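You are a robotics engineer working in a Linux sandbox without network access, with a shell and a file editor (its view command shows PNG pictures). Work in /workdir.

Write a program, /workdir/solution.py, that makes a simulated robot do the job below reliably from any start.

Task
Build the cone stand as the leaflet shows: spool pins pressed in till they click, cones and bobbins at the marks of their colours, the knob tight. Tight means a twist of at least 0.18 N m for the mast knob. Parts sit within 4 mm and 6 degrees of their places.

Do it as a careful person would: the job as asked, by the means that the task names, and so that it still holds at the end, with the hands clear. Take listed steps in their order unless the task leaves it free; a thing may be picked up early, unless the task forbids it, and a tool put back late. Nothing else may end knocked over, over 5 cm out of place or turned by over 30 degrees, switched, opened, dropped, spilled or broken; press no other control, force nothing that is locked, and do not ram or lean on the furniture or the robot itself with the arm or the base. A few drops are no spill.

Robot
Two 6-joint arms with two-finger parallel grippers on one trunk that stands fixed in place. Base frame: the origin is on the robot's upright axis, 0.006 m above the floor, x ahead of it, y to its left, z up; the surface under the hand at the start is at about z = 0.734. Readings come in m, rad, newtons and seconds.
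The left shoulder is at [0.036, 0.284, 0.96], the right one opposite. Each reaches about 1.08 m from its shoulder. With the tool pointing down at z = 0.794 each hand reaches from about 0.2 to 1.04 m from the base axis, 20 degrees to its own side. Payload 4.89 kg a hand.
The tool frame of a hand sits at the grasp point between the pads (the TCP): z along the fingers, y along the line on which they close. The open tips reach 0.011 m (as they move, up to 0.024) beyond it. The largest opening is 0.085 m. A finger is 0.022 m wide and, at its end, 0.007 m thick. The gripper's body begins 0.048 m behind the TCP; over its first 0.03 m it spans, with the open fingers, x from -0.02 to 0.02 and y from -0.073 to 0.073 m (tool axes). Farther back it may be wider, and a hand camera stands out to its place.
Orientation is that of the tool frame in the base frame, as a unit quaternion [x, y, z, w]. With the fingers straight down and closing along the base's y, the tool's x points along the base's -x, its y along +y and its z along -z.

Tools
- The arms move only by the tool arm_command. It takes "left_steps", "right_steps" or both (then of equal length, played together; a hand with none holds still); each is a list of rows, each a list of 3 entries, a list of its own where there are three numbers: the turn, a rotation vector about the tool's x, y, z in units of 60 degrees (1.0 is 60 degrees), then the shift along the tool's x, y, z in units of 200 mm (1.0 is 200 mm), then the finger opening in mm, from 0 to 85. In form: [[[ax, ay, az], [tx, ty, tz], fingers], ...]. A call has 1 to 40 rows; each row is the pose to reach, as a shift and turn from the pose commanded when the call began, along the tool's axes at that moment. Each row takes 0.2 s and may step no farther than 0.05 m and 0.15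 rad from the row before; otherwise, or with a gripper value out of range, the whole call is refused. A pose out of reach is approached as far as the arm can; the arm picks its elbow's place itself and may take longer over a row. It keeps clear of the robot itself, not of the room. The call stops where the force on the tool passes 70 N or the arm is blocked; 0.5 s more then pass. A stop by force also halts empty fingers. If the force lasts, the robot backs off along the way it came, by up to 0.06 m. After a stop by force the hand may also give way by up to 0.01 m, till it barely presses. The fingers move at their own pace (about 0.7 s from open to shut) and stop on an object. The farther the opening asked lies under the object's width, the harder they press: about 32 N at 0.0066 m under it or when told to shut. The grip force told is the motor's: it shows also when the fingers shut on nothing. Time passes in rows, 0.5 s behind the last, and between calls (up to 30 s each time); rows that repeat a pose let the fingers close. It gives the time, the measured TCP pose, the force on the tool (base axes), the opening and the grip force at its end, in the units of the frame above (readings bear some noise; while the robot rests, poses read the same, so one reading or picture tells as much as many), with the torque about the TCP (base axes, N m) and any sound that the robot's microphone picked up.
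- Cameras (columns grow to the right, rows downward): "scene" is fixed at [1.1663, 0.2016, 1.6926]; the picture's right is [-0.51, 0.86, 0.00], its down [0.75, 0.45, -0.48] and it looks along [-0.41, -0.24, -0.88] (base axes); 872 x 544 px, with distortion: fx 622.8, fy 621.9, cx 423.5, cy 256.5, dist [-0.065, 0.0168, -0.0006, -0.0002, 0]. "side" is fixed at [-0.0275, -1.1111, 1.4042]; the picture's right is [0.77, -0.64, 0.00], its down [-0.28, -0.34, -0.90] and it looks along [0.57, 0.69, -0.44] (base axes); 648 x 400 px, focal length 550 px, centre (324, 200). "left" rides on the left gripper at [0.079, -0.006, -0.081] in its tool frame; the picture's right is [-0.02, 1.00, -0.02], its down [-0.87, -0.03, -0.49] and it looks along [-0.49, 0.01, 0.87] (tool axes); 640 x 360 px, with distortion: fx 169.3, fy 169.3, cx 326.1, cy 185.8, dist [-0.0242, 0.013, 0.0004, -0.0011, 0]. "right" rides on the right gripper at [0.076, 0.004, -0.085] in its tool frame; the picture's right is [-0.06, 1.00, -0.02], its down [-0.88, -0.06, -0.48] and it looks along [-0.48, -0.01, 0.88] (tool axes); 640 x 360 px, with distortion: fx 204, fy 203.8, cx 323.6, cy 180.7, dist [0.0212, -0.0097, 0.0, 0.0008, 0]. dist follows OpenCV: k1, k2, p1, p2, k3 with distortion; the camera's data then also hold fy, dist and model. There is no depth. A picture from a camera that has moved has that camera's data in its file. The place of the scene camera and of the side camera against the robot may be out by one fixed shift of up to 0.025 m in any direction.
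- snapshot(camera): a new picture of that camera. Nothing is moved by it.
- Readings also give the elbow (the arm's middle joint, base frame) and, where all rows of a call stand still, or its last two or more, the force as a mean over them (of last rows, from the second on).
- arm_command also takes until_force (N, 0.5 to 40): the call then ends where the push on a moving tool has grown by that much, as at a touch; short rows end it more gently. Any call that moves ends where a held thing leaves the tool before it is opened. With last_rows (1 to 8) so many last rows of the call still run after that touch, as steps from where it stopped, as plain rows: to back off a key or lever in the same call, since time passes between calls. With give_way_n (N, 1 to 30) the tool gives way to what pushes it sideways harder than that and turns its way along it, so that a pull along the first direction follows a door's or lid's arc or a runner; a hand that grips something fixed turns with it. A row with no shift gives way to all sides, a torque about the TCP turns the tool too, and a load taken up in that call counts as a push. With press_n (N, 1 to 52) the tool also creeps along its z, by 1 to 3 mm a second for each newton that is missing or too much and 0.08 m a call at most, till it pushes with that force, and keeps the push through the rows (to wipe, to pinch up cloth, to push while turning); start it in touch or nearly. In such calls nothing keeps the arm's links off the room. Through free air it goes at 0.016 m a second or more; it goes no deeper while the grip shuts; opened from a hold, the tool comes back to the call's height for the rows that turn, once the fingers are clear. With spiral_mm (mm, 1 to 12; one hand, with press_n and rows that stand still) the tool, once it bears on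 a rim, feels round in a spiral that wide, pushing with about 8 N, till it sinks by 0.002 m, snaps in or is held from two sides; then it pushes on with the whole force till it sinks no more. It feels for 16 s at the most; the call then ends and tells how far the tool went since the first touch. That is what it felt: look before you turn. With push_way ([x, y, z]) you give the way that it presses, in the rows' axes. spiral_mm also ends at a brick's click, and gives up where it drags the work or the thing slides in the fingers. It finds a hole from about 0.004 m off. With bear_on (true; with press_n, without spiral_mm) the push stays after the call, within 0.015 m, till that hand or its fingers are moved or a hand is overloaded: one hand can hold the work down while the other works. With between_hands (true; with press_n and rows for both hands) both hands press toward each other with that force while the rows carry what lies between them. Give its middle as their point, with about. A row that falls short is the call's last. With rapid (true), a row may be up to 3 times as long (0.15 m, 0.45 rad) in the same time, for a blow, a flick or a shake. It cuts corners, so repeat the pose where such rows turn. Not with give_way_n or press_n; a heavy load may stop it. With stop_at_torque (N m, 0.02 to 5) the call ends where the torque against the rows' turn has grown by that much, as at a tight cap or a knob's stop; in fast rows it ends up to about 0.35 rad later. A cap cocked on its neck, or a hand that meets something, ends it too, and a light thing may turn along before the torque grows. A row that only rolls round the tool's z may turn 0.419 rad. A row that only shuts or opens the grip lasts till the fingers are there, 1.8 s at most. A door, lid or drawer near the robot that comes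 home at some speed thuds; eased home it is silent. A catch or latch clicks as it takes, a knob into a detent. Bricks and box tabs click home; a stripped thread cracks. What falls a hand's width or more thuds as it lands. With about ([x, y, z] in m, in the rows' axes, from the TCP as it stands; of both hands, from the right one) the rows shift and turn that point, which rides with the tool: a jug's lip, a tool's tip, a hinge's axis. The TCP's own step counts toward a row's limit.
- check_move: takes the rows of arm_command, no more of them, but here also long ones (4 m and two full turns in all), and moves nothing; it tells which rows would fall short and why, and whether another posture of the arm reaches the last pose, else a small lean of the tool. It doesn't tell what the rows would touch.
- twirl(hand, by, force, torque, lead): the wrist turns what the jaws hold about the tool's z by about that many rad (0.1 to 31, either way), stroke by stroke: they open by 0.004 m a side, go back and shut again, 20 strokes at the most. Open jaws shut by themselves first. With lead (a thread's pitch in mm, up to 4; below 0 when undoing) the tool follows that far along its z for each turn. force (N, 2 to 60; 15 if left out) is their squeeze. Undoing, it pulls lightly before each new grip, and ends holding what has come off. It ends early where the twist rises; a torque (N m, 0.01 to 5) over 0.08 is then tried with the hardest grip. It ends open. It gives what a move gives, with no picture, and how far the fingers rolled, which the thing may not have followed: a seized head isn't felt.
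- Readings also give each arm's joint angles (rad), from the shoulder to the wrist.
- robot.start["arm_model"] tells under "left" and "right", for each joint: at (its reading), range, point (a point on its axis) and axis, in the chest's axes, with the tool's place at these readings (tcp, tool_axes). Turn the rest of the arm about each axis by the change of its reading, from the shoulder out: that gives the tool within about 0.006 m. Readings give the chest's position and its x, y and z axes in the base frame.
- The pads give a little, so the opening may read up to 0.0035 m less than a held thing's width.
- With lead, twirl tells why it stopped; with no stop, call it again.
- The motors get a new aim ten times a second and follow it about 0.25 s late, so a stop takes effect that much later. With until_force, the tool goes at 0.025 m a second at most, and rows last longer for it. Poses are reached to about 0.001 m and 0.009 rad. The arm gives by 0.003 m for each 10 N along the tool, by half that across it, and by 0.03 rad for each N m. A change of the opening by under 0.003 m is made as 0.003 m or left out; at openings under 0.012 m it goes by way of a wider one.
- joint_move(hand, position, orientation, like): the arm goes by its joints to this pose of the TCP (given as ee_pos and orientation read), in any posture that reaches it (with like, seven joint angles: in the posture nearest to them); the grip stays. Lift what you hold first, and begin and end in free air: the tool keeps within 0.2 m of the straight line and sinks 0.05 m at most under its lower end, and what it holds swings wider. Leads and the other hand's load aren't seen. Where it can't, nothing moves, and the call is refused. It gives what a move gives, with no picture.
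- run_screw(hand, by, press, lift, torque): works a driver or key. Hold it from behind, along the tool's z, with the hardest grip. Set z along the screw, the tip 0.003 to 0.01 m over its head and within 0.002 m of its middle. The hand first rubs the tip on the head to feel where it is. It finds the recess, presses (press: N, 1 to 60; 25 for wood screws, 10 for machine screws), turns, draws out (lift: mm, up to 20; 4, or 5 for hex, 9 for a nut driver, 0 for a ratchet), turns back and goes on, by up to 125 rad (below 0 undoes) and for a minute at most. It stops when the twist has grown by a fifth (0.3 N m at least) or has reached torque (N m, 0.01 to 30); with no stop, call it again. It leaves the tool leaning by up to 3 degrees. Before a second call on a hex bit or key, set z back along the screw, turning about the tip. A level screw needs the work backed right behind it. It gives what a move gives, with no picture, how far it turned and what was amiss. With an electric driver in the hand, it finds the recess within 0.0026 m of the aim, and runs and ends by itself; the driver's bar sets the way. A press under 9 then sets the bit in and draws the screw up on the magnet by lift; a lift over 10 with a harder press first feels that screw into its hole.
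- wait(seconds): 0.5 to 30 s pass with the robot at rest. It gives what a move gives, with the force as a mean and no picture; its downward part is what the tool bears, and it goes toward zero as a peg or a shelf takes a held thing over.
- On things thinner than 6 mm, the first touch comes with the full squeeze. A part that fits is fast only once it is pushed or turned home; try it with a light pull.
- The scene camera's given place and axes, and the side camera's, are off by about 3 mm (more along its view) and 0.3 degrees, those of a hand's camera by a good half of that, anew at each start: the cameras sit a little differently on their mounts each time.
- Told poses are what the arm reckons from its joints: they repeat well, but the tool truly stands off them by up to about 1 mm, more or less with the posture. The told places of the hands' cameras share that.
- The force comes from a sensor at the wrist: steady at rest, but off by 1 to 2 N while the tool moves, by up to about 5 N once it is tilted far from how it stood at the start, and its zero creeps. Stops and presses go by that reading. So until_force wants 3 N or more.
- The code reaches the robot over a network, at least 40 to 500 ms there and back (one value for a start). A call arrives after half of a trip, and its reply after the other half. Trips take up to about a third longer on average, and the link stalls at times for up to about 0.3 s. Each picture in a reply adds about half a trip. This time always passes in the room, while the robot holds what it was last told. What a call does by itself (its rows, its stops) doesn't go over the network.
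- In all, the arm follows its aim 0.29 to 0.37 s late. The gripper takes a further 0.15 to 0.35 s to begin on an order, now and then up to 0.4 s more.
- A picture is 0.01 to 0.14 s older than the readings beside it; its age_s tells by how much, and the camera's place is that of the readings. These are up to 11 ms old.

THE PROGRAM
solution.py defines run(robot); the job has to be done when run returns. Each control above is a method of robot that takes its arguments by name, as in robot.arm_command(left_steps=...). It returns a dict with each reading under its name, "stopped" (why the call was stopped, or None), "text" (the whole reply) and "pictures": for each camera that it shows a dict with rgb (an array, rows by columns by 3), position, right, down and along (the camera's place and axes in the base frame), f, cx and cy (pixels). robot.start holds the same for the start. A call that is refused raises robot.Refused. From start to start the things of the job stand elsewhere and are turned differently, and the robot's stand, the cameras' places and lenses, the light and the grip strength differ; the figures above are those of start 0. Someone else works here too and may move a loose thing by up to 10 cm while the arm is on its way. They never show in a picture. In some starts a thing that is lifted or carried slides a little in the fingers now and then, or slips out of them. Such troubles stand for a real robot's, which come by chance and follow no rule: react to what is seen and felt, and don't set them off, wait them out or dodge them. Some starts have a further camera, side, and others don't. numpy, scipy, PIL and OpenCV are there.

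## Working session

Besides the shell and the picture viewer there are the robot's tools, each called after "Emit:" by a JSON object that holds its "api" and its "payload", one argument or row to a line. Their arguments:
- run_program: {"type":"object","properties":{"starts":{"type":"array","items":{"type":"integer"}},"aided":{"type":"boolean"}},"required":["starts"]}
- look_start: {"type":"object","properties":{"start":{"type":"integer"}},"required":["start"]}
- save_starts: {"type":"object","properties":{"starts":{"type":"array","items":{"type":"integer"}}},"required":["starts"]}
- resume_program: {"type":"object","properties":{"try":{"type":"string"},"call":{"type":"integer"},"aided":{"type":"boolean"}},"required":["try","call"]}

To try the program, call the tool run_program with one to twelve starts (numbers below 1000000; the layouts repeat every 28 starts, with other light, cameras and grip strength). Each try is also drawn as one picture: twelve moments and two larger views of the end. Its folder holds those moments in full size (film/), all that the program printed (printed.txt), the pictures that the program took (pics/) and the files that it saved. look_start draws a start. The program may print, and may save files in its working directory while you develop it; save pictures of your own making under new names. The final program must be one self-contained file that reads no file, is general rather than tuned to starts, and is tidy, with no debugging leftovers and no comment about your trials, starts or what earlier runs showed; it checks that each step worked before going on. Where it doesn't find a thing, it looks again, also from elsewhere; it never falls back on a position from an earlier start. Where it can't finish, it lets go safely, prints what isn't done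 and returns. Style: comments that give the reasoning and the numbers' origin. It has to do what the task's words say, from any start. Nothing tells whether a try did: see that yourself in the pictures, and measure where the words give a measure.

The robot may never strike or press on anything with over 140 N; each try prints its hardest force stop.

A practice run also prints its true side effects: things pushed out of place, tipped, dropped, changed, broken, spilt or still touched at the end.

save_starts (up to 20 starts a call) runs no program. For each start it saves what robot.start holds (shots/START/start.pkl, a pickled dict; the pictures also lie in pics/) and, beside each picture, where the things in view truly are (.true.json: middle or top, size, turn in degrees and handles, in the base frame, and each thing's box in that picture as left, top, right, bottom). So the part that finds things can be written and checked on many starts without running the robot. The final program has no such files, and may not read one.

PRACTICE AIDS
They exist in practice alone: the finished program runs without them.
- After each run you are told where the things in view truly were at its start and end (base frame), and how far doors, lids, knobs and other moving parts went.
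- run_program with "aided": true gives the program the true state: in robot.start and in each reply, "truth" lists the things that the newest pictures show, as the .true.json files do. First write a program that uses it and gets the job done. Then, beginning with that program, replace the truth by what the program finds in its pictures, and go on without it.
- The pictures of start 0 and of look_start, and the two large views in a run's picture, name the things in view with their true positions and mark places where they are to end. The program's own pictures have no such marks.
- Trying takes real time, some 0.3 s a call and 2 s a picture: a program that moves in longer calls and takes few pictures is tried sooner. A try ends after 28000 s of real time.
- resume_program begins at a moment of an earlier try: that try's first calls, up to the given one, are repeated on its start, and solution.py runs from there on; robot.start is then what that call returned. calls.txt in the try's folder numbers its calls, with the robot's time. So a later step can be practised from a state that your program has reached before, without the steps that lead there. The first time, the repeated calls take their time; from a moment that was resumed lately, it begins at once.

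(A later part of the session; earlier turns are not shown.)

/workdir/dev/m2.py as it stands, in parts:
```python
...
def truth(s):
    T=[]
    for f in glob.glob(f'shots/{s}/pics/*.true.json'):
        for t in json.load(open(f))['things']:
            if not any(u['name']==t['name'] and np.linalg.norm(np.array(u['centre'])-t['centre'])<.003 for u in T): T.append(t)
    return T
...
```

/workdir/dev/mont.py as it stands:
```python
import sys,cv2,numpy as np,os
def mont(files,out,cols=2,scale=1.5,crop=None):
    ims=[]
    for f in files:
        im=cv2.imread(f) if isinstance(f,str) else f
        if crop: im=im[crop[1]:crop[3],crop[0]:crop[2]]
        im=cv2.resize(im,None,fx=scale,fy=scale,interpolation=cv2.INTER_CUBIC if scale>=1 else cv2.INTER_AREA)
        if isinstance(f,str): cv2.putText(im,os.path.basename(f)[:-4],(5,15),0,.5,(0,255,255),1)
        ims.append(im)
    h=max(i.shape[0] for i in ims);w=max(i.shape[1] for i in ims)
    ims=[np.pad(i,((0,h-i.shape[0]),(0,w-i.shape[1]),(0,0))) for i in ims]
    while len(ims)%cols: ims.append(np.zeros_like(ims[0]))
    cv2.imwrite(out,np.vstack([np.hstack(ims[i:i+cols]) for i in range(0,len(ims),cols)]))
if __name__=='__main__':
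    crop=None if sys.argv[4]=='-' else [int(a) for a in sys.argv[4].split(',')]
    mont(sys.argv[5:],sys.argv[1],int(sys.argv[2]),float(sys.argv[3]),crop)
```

View /workdir/v/a.png

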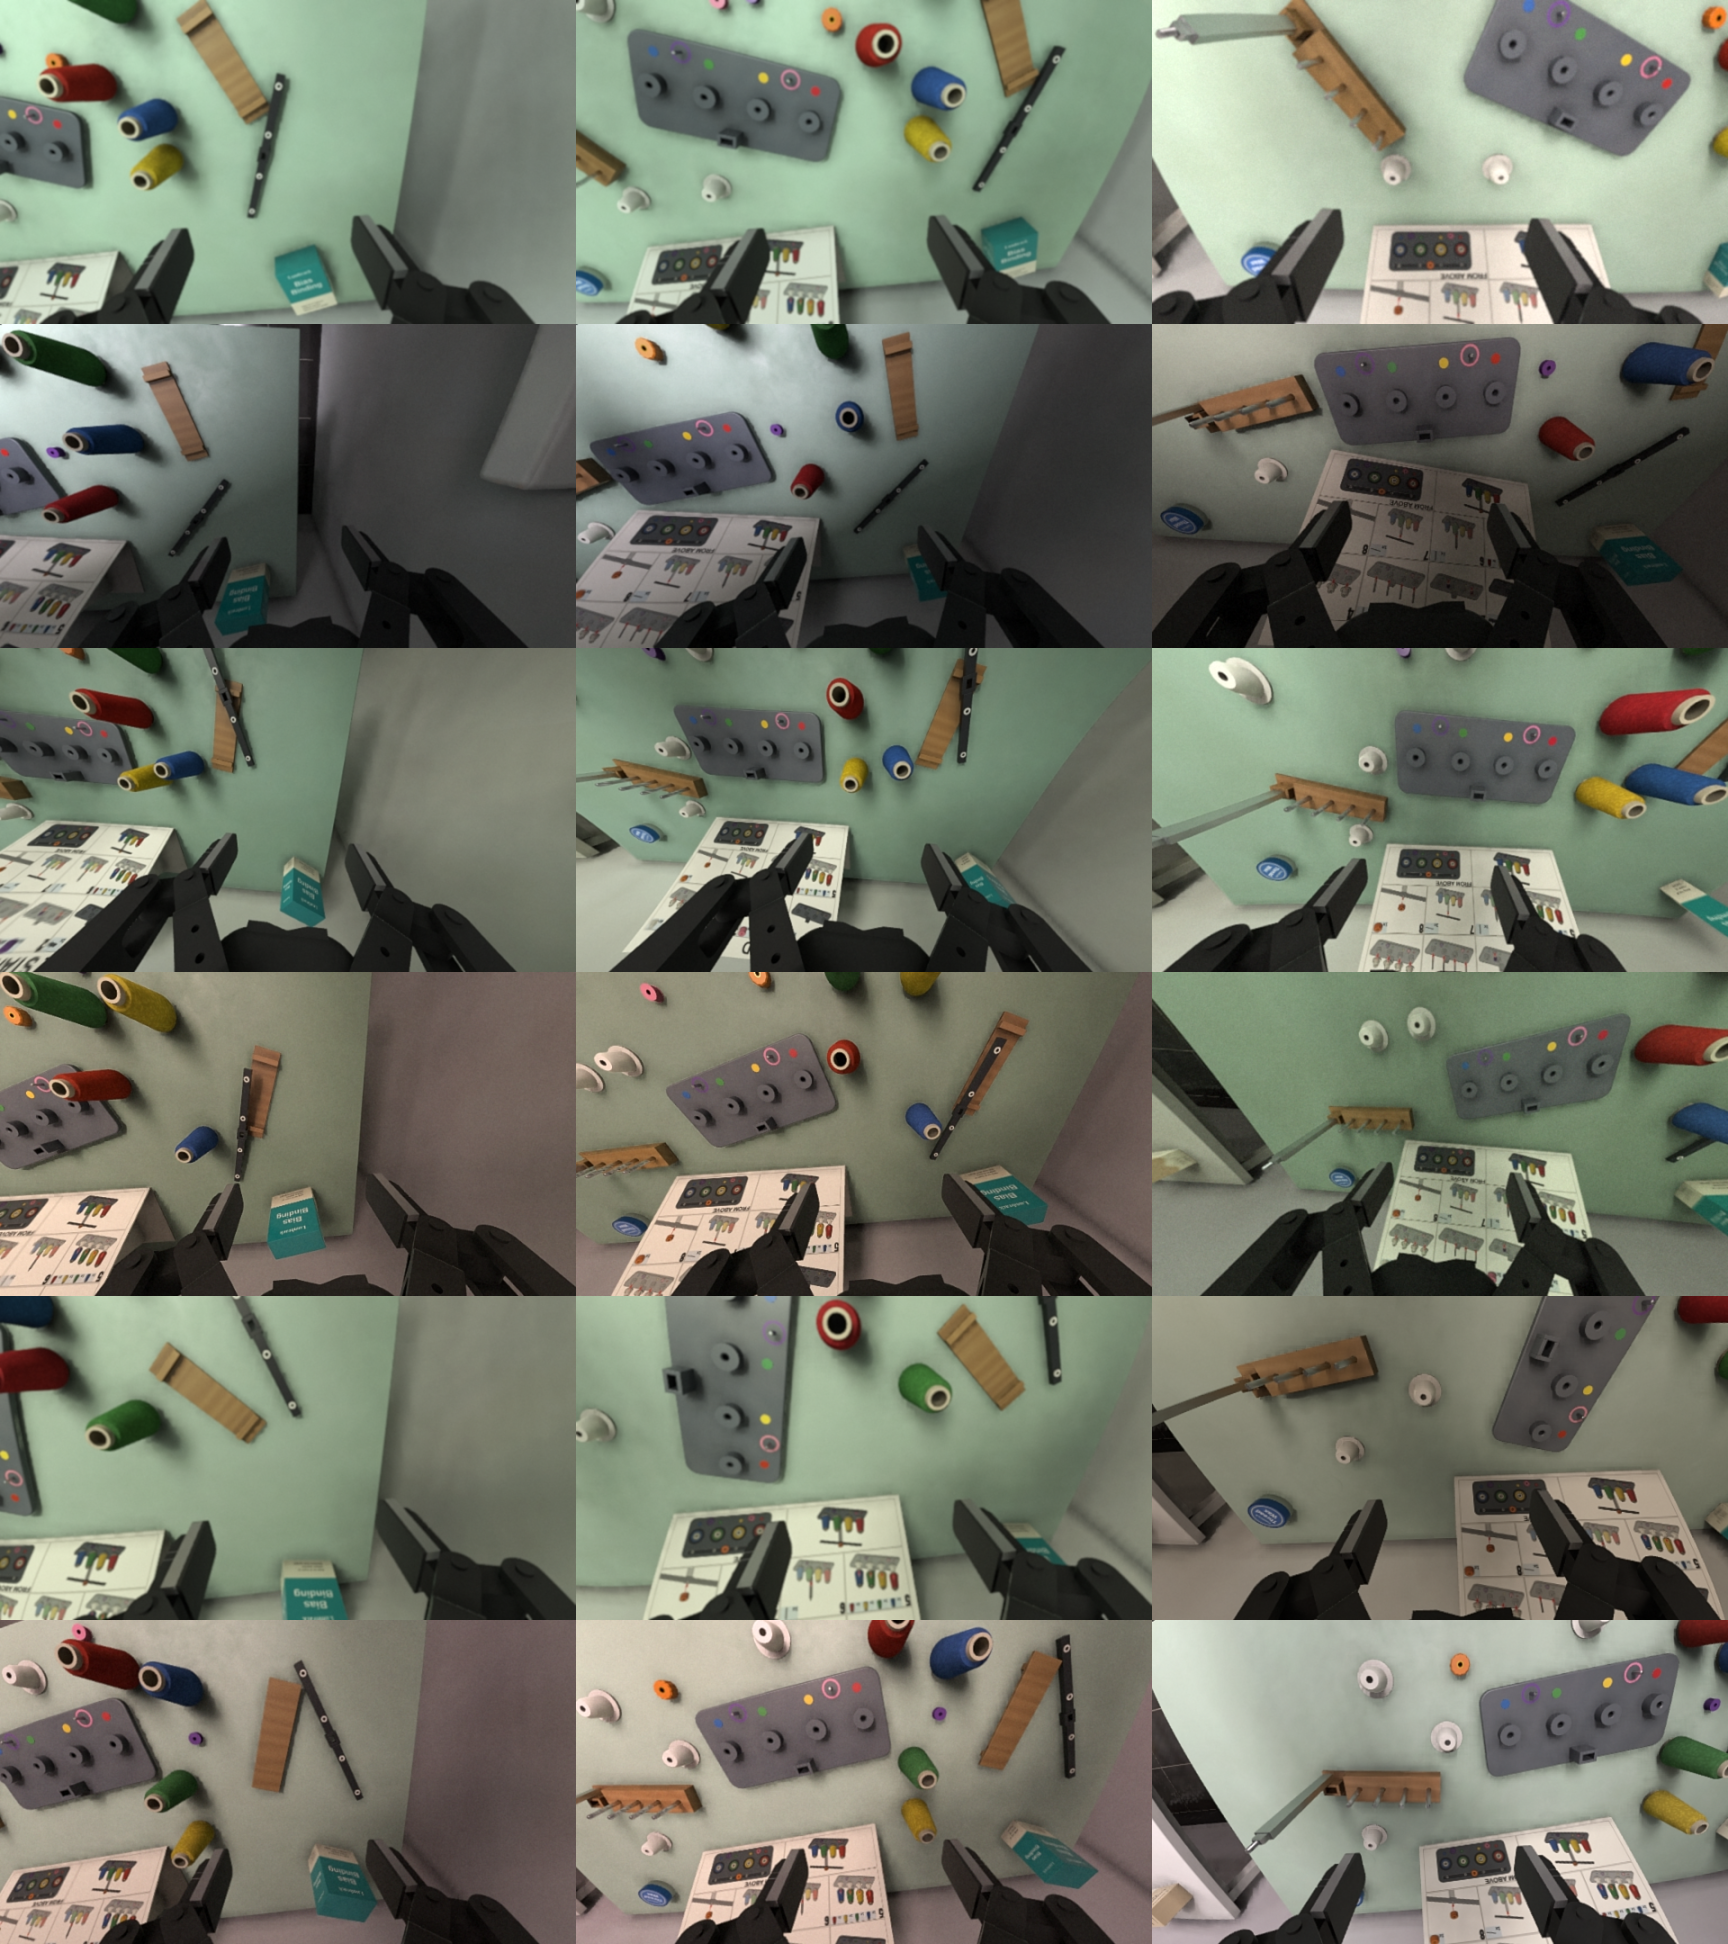

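```bash
mkdir -p /workdir/dev/src && cd /workdir && cat > dev/src/a_head.py <<'E'
"""Builds the cone stand in the leaflet's order.

Bobbins, spool pins, cone holders, cones, mast, guide bar, knob.

Every thing has a small model of convex solids and edges. The models are matched
to the hand cameras' pictures to find the things, to see how a part sits in the
fingers and to check its seat, and they make the height map in which grips and
paths are planned. Lengths are in mm, angles in rad and forces in N; frames are
4 x 4 matrices.
"""
import itertools
from collections import namedtuple
from functools import cached_property, lru_cache

import cv2
import numpy as np
from numpy.linalg import inv, norm
from scipy import fft, ndimage
from scipy.optimize import linear_sum_assignment
from scipy.spatial import ConvexHull
from scipy.spatial.transform import Rotation

UP = np.array([0.0, 0.0, 1.0])
DEG = np.pi / 180


class Setback(Exception):
    """A step did not work out; after a new look it may be tried again."""


# ---------------------------------------------------------------- frames

def frame(at=(0, 0, 0), turn=(0, 0, 0)):
    """The frame at a point, turned by a rotation vector."""
    result = np.eye(4)
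    result[:3, :3] = cv2.Rodrigues(np.array(turn, float))[0]
    result[:3, 3] = at
    return result


def apply(pose, points):
    return np.asarray(points, float) @ pose[:3, :3].T + pose[:3, 3]


def unit(vectors):
    return vectors / (norm(vectors, axis=-1, keepdims=True) + 1e-12)


def wrap(angle, period=2 * np.pi):
    return (angle + period / 2) % period - period / 2


def heading(pose):
    return np.arctan2(pose[1, 0], pose[0, 0])


def tilt(pose):
    return np.arccos(np.clip(pose[2, 2], -1, 1))


def circle(radius, z, at=(0, 0), count=24):
    angle = np.arange(count) * 2 * np.pi / count
    return np.c_[at[0] + radius * np.cos(angle), at[1] + radius * np.sin(angle), np.full(count, z)]


def oblong(half_x, half_y, z, at=(0, 0)):
    return np.array([(at[0] + i * half_x, at[1] + j * half_y, z)
                     for i, j in ((1, 1), (-1, 1), (-1, -1), (1, -1))], float)


E
cat > dev/src/b_shapes.py <<'E'
# ---------------------------------------------------------------- models

class Solid:
    """A convex body, as corners and as bounding planes (normal, offset)."""

    def __init__(self, corners, planes=None):
        self.corners = np.asarray(corners, float)
        self.planes = np.unique(ConvexHull(self.corners).equations.round(5), axis=0) if planes is None else planes
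        self.middle = (self.corners.min(0) + self.corners.max(0)) / 2
        self.radius = norm(self.corners - self.middle, axis=1).max()

    def moved(self, pose):
        return Solid(apply(pose, self.corners), self.planes @ inv(pose))


def hidden(points, eye, solids, grow):
    """Which points have one of the solids, grown by a margin, between them and the eye."""
    result = np.zeros(len(points), bool)
    rays = eye - points
    along = unit(rays)
    for solid in solids:
        offset = eye - solid.middle
        near = np.flatnonzero(offset @ offset - (along @ offset) ** 2 < (solid.radius + 2 * abs(grow)) ** 2)
        if len(near):
            normals = solid.planes[:, :3].T
            rate = rays[near] @ normals + 1e-9
            crossing = (grow - points[near] @ normals - solid.planes[:, 3]) / rate
            enters = np.where(rate < 0, crossing, 0).max(1)
            leaves = np.where(rate > 0, crossing, 1).min(1)
            result[near] |= enters < leaves
    return result


class Shape:
    """A thing's solids, its edges (rows of point and tangent) and spots that bear its colour."""

    def __init__(self, scale=1.0, spacing=3.0):
        self.scale, self.spacing = scale, spacing
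        self.solids, self.drums = [], []
        self.lines = np.zeros((0, 6))
        self.spots = np.zeros((0, 3))

    def stroke(self, start, end):
        count = max(2, int(norm(end - start) / self.spacing))
        share = np.linspace(0, 1, count + 2)[1:-1, None]
        return np.c_[(start + share * (end - start)) * self.scale, np.tile(unit(end - start), (count, 1))]

    def line(self, start, end):
        self.lines = np.vstack([self.lines, self.stroke(np.array(start, float), np.array(end, float))])
        return self

    def loop(self, corners):
        for start, end in zip(corners, np.roll(corners, 1, axis=0)):
            self.line(start, end)
        return self

    def ring(self, radius, z, at=(0, 0)):
        count = max(10, int(2 * np.pi * radius / self.spacing))
        tangents = np.cross(UP, circle(1, 0, count=count))
        self.lines = np.vstack([self.lines, np.c_[circle(radius, z, at, count) * self.scale, tangents]])
        return self

    def body(self, *corners):
        self.solids.append(Solid(np.vstack(corners) * self.scale))
        return self

    def drum(self, low, high, at=(0, 0)):
        """A round body between two (radius, z); its outline depends on the viewer."""
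        self.drums.append((low, high, np.array(at, float)))
        return self.body(circle(*low, at), circle(*high, at))

    def block(self, half_x, half_y, bottom, top, at=(0, 0)):
        low, high = oblong(half_x, half_y, bottom, at), oblong(half_x, half_y, top, at)
        for start, end in zip(low, high):
            self.line(start, end)
        return self.loop(low).loop(high).body(low, high)

    def paint(self, *spots):
        self.spots = np.vstack(spots) * self.scale
        return self

    def edges(self, eye):
        """The edges that the shape itself does not hide from an eye given in its own frame."""
        found = [self.lines]
        for (r0, z0), (r1, z1), at in self.drums:
            away = eye / self.scale - (*at, z0)
            facing = (r0 + (r1 - r0) / (z1 - z0) * away[2]) / (norm(away[:2]) + 1e-9)
            if abs(facing) < 1:
                for angle in np.arctan2(away[1], away[0]) + np.arccos(facing) * np.array([-1, 1]):
                    out = np.array([np.cos(angle), np.sin(angle)])
                    found.append(self.stroke(np.r_[at + r0 * out, z0], np.r_[at + r1 * out, z1]))
        found = np.vstack(found)
        return found[~hidden(found[:, :3], eye, self.solids, -0.15)]

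    @cached_property
    def corners(self):
        return np.vstack([solid.corners for solid in self.solids])

    @cached_property
    def height(self):
        return self.corners[:, 2].max()

    @cached_property
    def radius(self):
        return norm(self.corners[:, :2], axis=1).max()


# The kit's nominal measures, taken from close-up pictures. All of its parts share one
# scale, which is measured on the foot. Each origin is the middle of the underside.
PLATE_TOP, BOSS_TOP, SOCKET_TOP = 14, 30, 44
BOSSES = [(78 * k, -2.5) for k in (-1.5, -0.5, 0.5, 1.5)]
DOTS = [(x, -47.5) for x, _ in BOSSES]
PEGS = [(-78, -54.5), (78, -54.5)]
SOCKET = (0, 53.5)
MAST_SHOULDER = 165
RACK_PINS = [(47 + 40 * k - 82, 0, 5) for k in range(4)]
RACK_MAST = (-82, 0, 5)


def foot_shape(scale):
    foot = Shape(scale, 4)
    rounded = [circle(18, z, at[:2], 16) for at in oblong(137, 54.5, 0) for z in (0, PLATE_TOP - 1)]
    foot.body(*rounded).body(oblong(140, 70, 0), oblong(140, 70, PLATE_TOP))
    for side in (-1, 1):
        foot.line((-135, 72.5 * side, 13), (135, 72.5 * side, 13)).line((155 * side, -53, 13), (155 * side, 53, 13))
    for boss, dot in zip(BOSSES, DOTS):
        foot.drum((16, PLATE_TOP), (16, BOSS_TOP), boss).ring(16, PLATE_TOP, boss).ring(16, BOSS_TOP, boss)
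        foot.ring(4.3, BOSS_TOP, boss).ring(7, 14.3, dot)
    for peg in PEGS:
        foot.drum((2.5, PLATE_TOP), (2.5, 35), peg).ring(10.8, 14.3, peg).ring(14, 14.3, peg)
    return foot.block(14.3, 10.3, PLATE_TOP, SOCKET_TOP, SOCKET).loop(oblong(9.3, 5.3, SOCKET_TOP, SOCKET))


def bar_shape(scale):
    bar = Shape(scale, 4).block(135, 7, 0, 12).block(12.25, 9.75, 0, 12).loop(oblong(6.25, 3.9, 12))
    for x, _ in BOSSES:
        bar.ring(5, 13, (x, 0)).ring(2.4, 13, (x, 0))
    return bar


def kit_shapes(scale):
    return {
        "foot": foot_shape(scale),
        "bar": bar_shape(scale),
        "bobbin": Shape(scale, 2).drum((10.2, 0), (10.2, 12)).ring(10.5, 0.5).ring(10.5, 12).ring(2.9, 12)
                                 .paint(circle(7, 12)),
        "knob": Shape(scale, 2).drum((13.2, 0), (13.2, 14.5)).ring(13.2, 0.5).ring(13.2, 14.5).ring(3, 14.5)
                               .paint(circle(9, 14.5)),
        "pin": Shape(scale, 2).drum((3.9, 2), (3.9, 73)).drum((2, 0), (3.9, 2)).drum((3.9, 73), (2, 75))
                              .ring(3.4, 1).ring(3.4, 74),
        "holder": Shape(scale).drum((26, 0), (26, 4)).drum((17.5, 4), (14.8, 32)).drum((14.8, 32), (12, 35))
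                              .ring(26, 4).ring(17.5, 4).ring(12.5, 35).ring(4.4, 35).paint(circle(9, 35)),
        "cone": Shape(scale).drum((22, 0), (21, 10)).drum((28.2, 10), (20.7, 88)).drum((14, 88), (13, 100))
                            .ring(28.2, 10).ring(20.7, 88).ring(13, 100).ring(9.3, 100)
                            .paint(circle(24.5, 50, count=12), circle(22.5, 70, count=12), circle(18, 88, count=12)),
        "mast": Shape(scale, 4).block(9, 5, 0, MAST_SHOULDER).block(6, 3.75, MAST_SHOULDER, 175.5)
                               .drum((2.6, 175.5), (2.6, 190)),
        "rack": Shape(scale, 5).block(82.5, 25, 0, 24.5, (22.5, 0)).block(22.5, 25, 0, 4, (-82.5, 0))
                               .block(14.6, 10.8, 4, 29, RACK_MAST).paint(oblong(60, 16, 24.5, (22.5, 0)),
                                                                          oblong(20, 16, 24.5, (22.5, 0))),
    }


E
cat > dev/src/c_vision.py <<'E'
# ---------------------------------------------------------------- pictures

class View:
    """One picture, with its camera's frame and the solids of the hand that show in it."""

    def __init__(self, picture, camera, side=None, hand=()):
        self.rgb = np.asarray(picture["rgb"], np.uint8)
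        self.focal = np.array([picture["f"], picture.get("fy", picture["f"])])
        # The told centre counts from the picture's corner, OpenCV from the first pixel's middle.
        self.centre = np.array([picture["cx"], picture["cy"]]) - 0.5
        self.lens = np.array(picture.get("dist", np.zeros(5)), float)
        self.size = np.array(self.rgb.shape[1::-1])
        self.camera, self.side, self.hand = camera, side, list(hand)

    @property
    def eye(self):
        return self.camera[:3, 3]

    def project(self, points):
        local = (points - self.eye) @ self.camera[:3, :3]
        depth = np.maximum(local[..., 2], 1e-3)
        x, y = local[..., 0] / depth, local[..., 1] / depth
        k1, k2, p1, p2, k3 = self.lens
        # Beyond the picture's corners the lens polynomial would fold points back in.
        r2 = np.minimum(x * x + y * y, self.widest)
        x, y = np.clip(x, -9, 9), np.clip(y, -9, 9)
        swell = 1 + r2 * (k1 + r2 * (k2 + r2 * k3))
        return np.stack([x * swell + 2 * p1 * x * y + p2 * (r2 + 2 * x * x),
                         y * swell + 2 * p2 * x * y + p1 * (r2 + 2 * y * y)], -1) * self.focal + self.centre

    @cached_property
    def widest(self):
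        """The squared slope of a ray up to which the lens model still spreads rays outward."""
        k1, k2, _, _, k3 = self.lens
        r2 = np.linspace(0, 9, 91)
        return r2[np.cumprod(1 + r2 * (3 * k1 + r2 * (5 * k2 + r2 * 7 * k3)) > 0.2).sum() - 1]

    def inside(self, pixels, border=4):
        return ((pixels > border) & (pixels < self.size - 1 - border)).all(-1)

    def sees(self, points, blockers=()):
        seen = self.inside(self.project(points))
        seen[seen] = ~hidden(points[seen], self.eye, [*self.hand, *blockers], 1.0)
        return seen

    @cached_property
    def smooth(self):
        return cv2.GaussianBlur(self.rgb.astype(np.float32), (0, 0), 0.7)

    @cached_property
    def grain(self):
        """Each pixel's edge direction as (cos, sin) of twice its angle, fading to 0 in the noise.

        A faint edge counts as much as a strong one, so light and colour cast do not matter.
        """
        tone = np.sqrt(self.smooth + 4)
        dx, dy = cv2.Scharr(tone, -1, 1, 0) / 32, cv2.Scharr(tone, -1, 0, 1) / 32
        power = (dx * dx + dy * dy).sum(-1)
        field = np.dstack([(dx * dx - dy * dy).sum(-1), (2 * dx * dy).sum(-1)])
        # An edge's blurred flanks are held down against its crest.
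        crest = cv2.dilate(power, np.ones((3, 3), np.uint8))
        return field / (0.7 * power + 0.3 * crest + 3 * np.median(power) + 1e-3)[..., None]

    def grain_in_space(self):
        """Per pixel the six terms of the quadratic form that rates a 3-D tangent against its edge."""
        pixels = np.dstack(np.meshgrid(*map(np.arange, self.size)))
        rays = np.dstack([(pixels - self.centre) / self.focal, np.ones(pixels.shape[:2])])
        rays = unit(rays).astype(np.float32)
        angle = np.arctan2(self.grain[..., 1], self.grain[..., 0]) / 2
        across = unit(np.cross(rays, np.dstack([-np.sin(angle), np.cos(angle), 0 * angle])))
        axes = self.camera[:3, :3].T.astype(np.float32)
        form = squares(np.cross(rays, across) @ axes) - squares(across @ axes)
        return form * norm(self.grain, axis=-1, keepdims=True)

    def clear_of_hand(self):
        mask = np.ones(self.rgb.shape[:2], np.float32)
        for solid in self.hand:
            ahead = solid.corners[(solid.corners - self.eye) @ self.camera[:3, 2] > 10]
            if len(ahead) > 2:
                cv2.fillConvexPoly(mask, cv2.convexHull(self.project(ahead).astype(np.int32)), 0)
        return cv2.erode(mask, np.ones((9, 9), np.uint8))


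def sample(image, pixels, how=cv2.INTER_LINEAR):
    """The image's values at a two-dimensional array of pixels; 0 outside."""
    return cv2.remap(image, pixels.astype(np.float32), None, how)


def squares(vectors):
    """Six terms whose dot product for two vectors is the square of theirs."""
    x, y, z = np.moveaxis(vectors, -1, 0)
    return np.stack([x * x, y * y, z * z, 2 ** 0.5 * x * y, 2 ** 0.5 * x * z, 2 ** 0.5 * y * z], -1)


class Trace:
    """A shape's visible edge points in one view, and how they move with the unknowns of a fit."""

    def __init__(self, shape, place, values, view, blockers):
        self.view, self.place, self.values = view, place, values
        pose = place(values, view)
        edges = shape.edges(apply(inv(pose), view.eye))
        self.edges = edges[view.sees(apply(pose, edges[:, :3]), blockers)]
        self.points = apply(pose, self.edges[:, :3])
        self.share = len(self.edges) / max(len(edges), 1)
        self.pixels = view.project(self.points)
        tangents = unit(view.project(self.points + 0.1 * self.edges[:, 3:] @ pose[:3, :3].T) - self.pixels)
        self.normals = tangents[:, ::-1] * (1, -1)

    @cached_property
    def by_shift(self):
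        """Pixels per mm of shift, as (point, 2, 3)."""
        return np.stack([self.view.project(self.points + 0.1 * axis) - self.pixels for axis in np.eye(3)], -1) / 0.1

    @cached_property
    def by_value(self):
        """Pixels per unit of each unknown, as (point, 2, unknown)."""
        shifts = [apply(self.place(self.values + 1e-4 * step, self.view), self.edges[:, :3]) - self.points
                  for step in np.eye(len(self.values))]
        return self.by_shift @ np.stack(shifts, -1) / 1e-4

    def agreement(self, trials=None):
        """For each trial set of values and each point: 1 on an edge of the right direction, 0 on none."""
        pixels = self.pixels[None]
        if trials is not None:
            pixels = pixels + np.tensordot(trials - self.values, self.by_value, (1, 2))
        x, y = self.normals.T
        grain = sample(self.view.grain, pixels)
        return grain[..., 0] * (x * x - y * y) + grain[..., 1] * 2 * x * y

    def misses(self, values, reach):
        """How many pixels along its normal each point lies from the likeliest edge, and that edge's weight."""
        steps = np.arange(-reach - 1, reach + 1.1, 0.5)
        pixels = self.pixels + self.by_value @ (values - self.values)
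        profile = sample(self.view.smooth, pixels[:, None] + steps[:, None] * self.normals[:, None], cv2.INTER_CUBIC)
        slope = norm(profile[:, 2:] - profile[:, :-2], axis=2)
        before, here, after, steps = slope[:, :-2], slope[:, 1:-1], slope[:, 2:], steps[2:-2]
        appeal = (here >= before) * (here > after) * np.sqrt(here) * np.exp(-(steps / reach) ** 2)
        best = np.arange(len(pixels)), appeal.argmax(1)
        vertex = (before[best] - after[best]) / np.minimum(before[best] - 2 * here[best] + after[best], -1e-6)
        # Slopes under about 3 grey levels a pixel are mostly grain.
        weight = (appeal[best] > 0) * here[best] ** 2 / (here[best] ** 2 + 9)
        return steps[best[1]] + np.clip(vertex, -1, 1) / 4, weight


Match = namedtuple("Match", "values score share")


def fit(shape, place, spread, views, blockers=(), roam=1.0, play=0.3):
    """Lays a shape's edges on the pictures' edges.

    place(values, view) is the shape's frame for the unknown values, which are expected within
    spread of 0; roam times that range is combed first. Each view may be off by play mm.
    The match's score runs from 0 (chance) to 1; share is the most that one view shows of the shape.
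    """
    spread = np.array(spread, float)
    values = np.zeros(len(spread))

    def trace_all():
        traces = [Trace(shape, place, values, view, blockers) for view in views
                  if view.inside(view.project(apply(place(values, view), shape.lines[:, :3]))).any()]
        return [trace for trace in traces if len(trace.edges) >= 8]

    traces = trace_all()
    if traces and roam:
        dice = np.random.default_rng(0)
        best = values[None]
        for width in (1.0, 0.4, 0.15):
            trials = best[dice.integers(len(best), size=250)] + dice.normal(size=(250, len(spread))) * spread * roam * width
            trials = np.vstack([best, trials])
            merit = np.hstack([trace.agreement(trials) for trace in traces]).mean(1)
            best = trials[np.argsort(0.004 * ((trials / spread) ** 2).sum(1) - merit)[:6]]
        values = best[0]
        traces = trace_all()
    for reaches in ((3, 2.5, 2), (2, 1.5, 1.5)):
        for reach in reaches:
            system, pull = np.diag(spread ** -2), -values / spread ** 2
            for trace in traces:
                miss, weight = trace.misses(values, reach)
                weight = weight / (1 + (3 * miss / reach) ** 2)
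                slopes = np.einsum("ni,nik->nk", trace.normals, np.dstack([trace.by_value, trace.by_shift]))
                full, drive = (slopes.T * weight) @ slopes, (slopes.T * weight) @ miss
                # The view's own shift is solved for and dropped (Schur complement).
                taken = full[:-3, -3:] @ inv(full[-3:, -3:] + np.eye(3) / play ** 2)
                system = system + full[:-3, :-3] - taken @ full[-3:, :-3]
                pull = pull + drive[:-3] - taken @ drive[-3:]
            values = values + np.linalg.solve(system, pull)
        traces = trace_all()
    if not traces:
        return Match(values, 0.0, 0.0)
    return Match(values, np.hstack([trace.agreement() for trace in traces]).mean(), max(t.share for t in traces))


def nudged(pose, values):
    """A frame shifted along the base's axes and turned about them: values are x, y, z, yaw, roll, pitch."""
    x, y, z, yaw, roll, pitch = np.r_[values, np.zeros(6 - len(values))]
    result = frame(turn=(roll, pitch, yaw)) @ pose
    result[:3, 3] = pose[:3, 3] + (x, y, z)
    return result


class Sweep:
    """Looks for shapes all over an area of the table, in many views at once.

    The views' edges are cast onto level planes and averaged there, so that only what truly lies at
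    a plane's height stays sharp. A shape's edges are then correlated with the planes that they lie in.
    """

    CELL = 2.0
    LAYER = 4.0

    def __init__(self, views, low, high):
        self.low = np.array(low, float)
        counts = [2 * fft.next_fast_len(int(span / self.CELL / 2) + 1) for span in np.subtract(high, low)]
        self.grid = self.low + self.CELL * np.dstack(np.meshgrid(*map(np.arange, counts), indexing="ij"))
        self.sources = []
        for view in views:
            mask = view.clear_of_hand()
            form = view.grain_in_space() * mask[..., None]
            self.sources.append((view, np.ascontiguousarray(form[..., :3]), np.dstack([form[..., 3:], mask])))
        self.spectra = {}

    def spectrum(self, layer, coarse):
        if (layer, coarse) not in self.spectra:
            points = np.dstack([self.grid, np.full(self.grid.shape[:2], layer * self.LAYER)])
            total = np.zeros((*self.grid.shape[:2], 7), np.float32)
            for view, *halves in self.sources:
                pixels = view.project(points)
                total += np.dstack([sample(half, pixels) for half in halves])
            mean = total[..., :6] / (total[..., 6:] + 0.5)
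            mean = cv2.resize(mean, None, fx=1 / coarse, fy=1 / coarse, interpolation=cv2.INTER_LINEAR)
            self.spectra[layer, coarse] = fft.rfft2(np.moveaxis(mean, -1, 0))
        return self.spectra[layer, coarse]

    def candidates(self, lines, z, yaws, count):
        """The best (merit, frame) for these edges, with their origin at height z."""
        coarse = 1 if len(yaws) == 1 else 2
        cell, size = self.CELL * coarse, tuple(np.array(self.grid.shape[:2]) // coarse)
        layers = np.round((z + lines[:, 2]) / self.LAYER).astype(int)
        best, best_yaw = np.full(size, -1.0), np.zeros(size)
        for yaw in yaws:
            turn = frame(turn=yaw * UP)
            cells = np.round(-apply(turn, lines[:, :3])[:, :2] / cell).astype(int) % size
            terms = squares(apply(turn, lines[:, 3:])) / len(lines)
            product = 0
            for layer, term in itertools.product(np.unique(layers), range(6)):
                rows = layers == layer
                if abs(terms[rows, term]).max() > 1e-6:
                    kernel = np.zeros(size, np.float32)
                    np.add.at(kernel, tuple(cells[rows].T), terms[rows, term])
                    product = product + fft.rfft2(kernel) * self.spectrum(layer, coarse)[term]
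            merit = fft.irfft2(product, size)
            best_yaw[merit > best] = yaw
            best = np.maximum(best, merit)
        peaks = np.argwhere(best == ndimage.maximum_filter(best, 5))
        peaks = peaks[np.argsort(-best[tuple(peaks.T)])[:count]]
        first = self.low + (cell - self.CELL) / 2
        return [(best[i, j], frame((*(first + cell * np.array([i, j])), z), best_yaw[i, j] * UP)) for i, j in peaks]


E
cat > dev/lib.py <<'E'
import sys,glob,pickle,time
sys.path.insert(0,'/workdir/dev')
for _f in sorted(glob.glob('/workdir/dev/src/*.py')): exec(compile(open(_f).read(),_f,'exec'))
from mont import mont
np.set_printoptions(precision=2,suppress=True,linewidth=170)
def rawview(p,side=None):
    C=np.eye(4);C[:3,:3]=Rotation.from_matrix(np.array([p['right'],p['down'],p['along']]).T).as_matrix();C[:3,3]=np.array(p['position'])*1e3
    return View(p,C,side)
def overlay(v,items,size=None,gamma=.7,pad=12,blockers=()):
    U=[Trace(sh,lambda x,vv:T,np.zeros(1),v,blockers).pixels for sh,T in items]
    im=(255*(v.rgb[:,:,::-1]/255)**gamma).astype(np.uint8);A=np.vstack(U) if U else np.zeros((0,2))
    if size and len(A): lo=A.min(0)-pad;hi=A.max(0)+pad;k=min(np.array(size)/(hi-lo));lo=(lo+hi)/2-np.array(size)/2/k
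    else: lo=np.zeros(2);k=size[0]/v.size[0] if size else 1;size=size or tuple(v.size)
    im=cv2.warpAffine(im,np.array([[k,0,-k*lo[0]],[0,k,-k*lo[1]]]),tuple(int(a) for a in size),flags=cv2.INTER_CUBIC)
    for u in (A-lo)*k:
        x,y=int(round(u[0])),int(round(u[1]))
        if k>1.5: cv2.circle(im,(x,y),1,(0,255,255),-1)
        elif 0<=x<size[0] and 0<=y<size[1]: im[y,x]=(0,0,255)
    return im
E
cat > /tmp/t1.py <<'E'
exec(open('/workdir/dev/lib.py').read())
# ortho pictures of leaflet plane, cradle, carton
I=[]
for s in (1,2,4,5):
    d=pickle.load(open(f'shots/{s}/start.pkl','rb'));v=rawview(d['pictures']['scene'])
    from m2 import truth
    f=[t for t in truth(s) if 'foot' in t['name']][0];z0=f['foot_top_z'][0]*1e3
    px={1:[(1189-872,241),(1369-872,144),(1117-872,86),None],2:[(511,722-544),(615,850-544),(579,616-544),(712,742-544)],4:[(494,1327-1088),(684,1457-1088),(561,1195-1088),(756,1316-1088)],5:[(1369-872,1337-1088),(1463-872,1476-1088),(1450-872,1231-1088),(1588-872,1387-1088)]}[s]
    from scipy.optimize import least_squares
    def res(x):
        T=frame((x[0],x[1],z0),x[2]*UP);P=apply(T,[(0,x[3],2),(0,-x[3],2),(x[4],x[3],x[5]),(x[4],-x[3],x[5])])
        return np.concatenate([v.project(p)-u for p,u in zip(P,px) if u])
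    r=least_squares(res,[1000,-100,0,170,140,240]);print(s,f['size'][0]/.31,r.x,np.abs(r.fun).max())
E
python /tmp/t1.py
```

```text
1 0.964516129032258 [1056.74  -67.13    0.11  211.67  159.    256.96] 1.4210854715202004e-13
2 0.9290322580645161 [1085.03  120.48    0.    211.49  149.72  263.34] 0.35905084542093846
4 1.0032258064516129 [1005.9  -237.95    0.15  218.62  134.48  260.04] 10.344947801910621
5 0.964516129032258 [1114.18 -108.79    0.08  202.02  146.1   275.23] 3.1188979874381175
```

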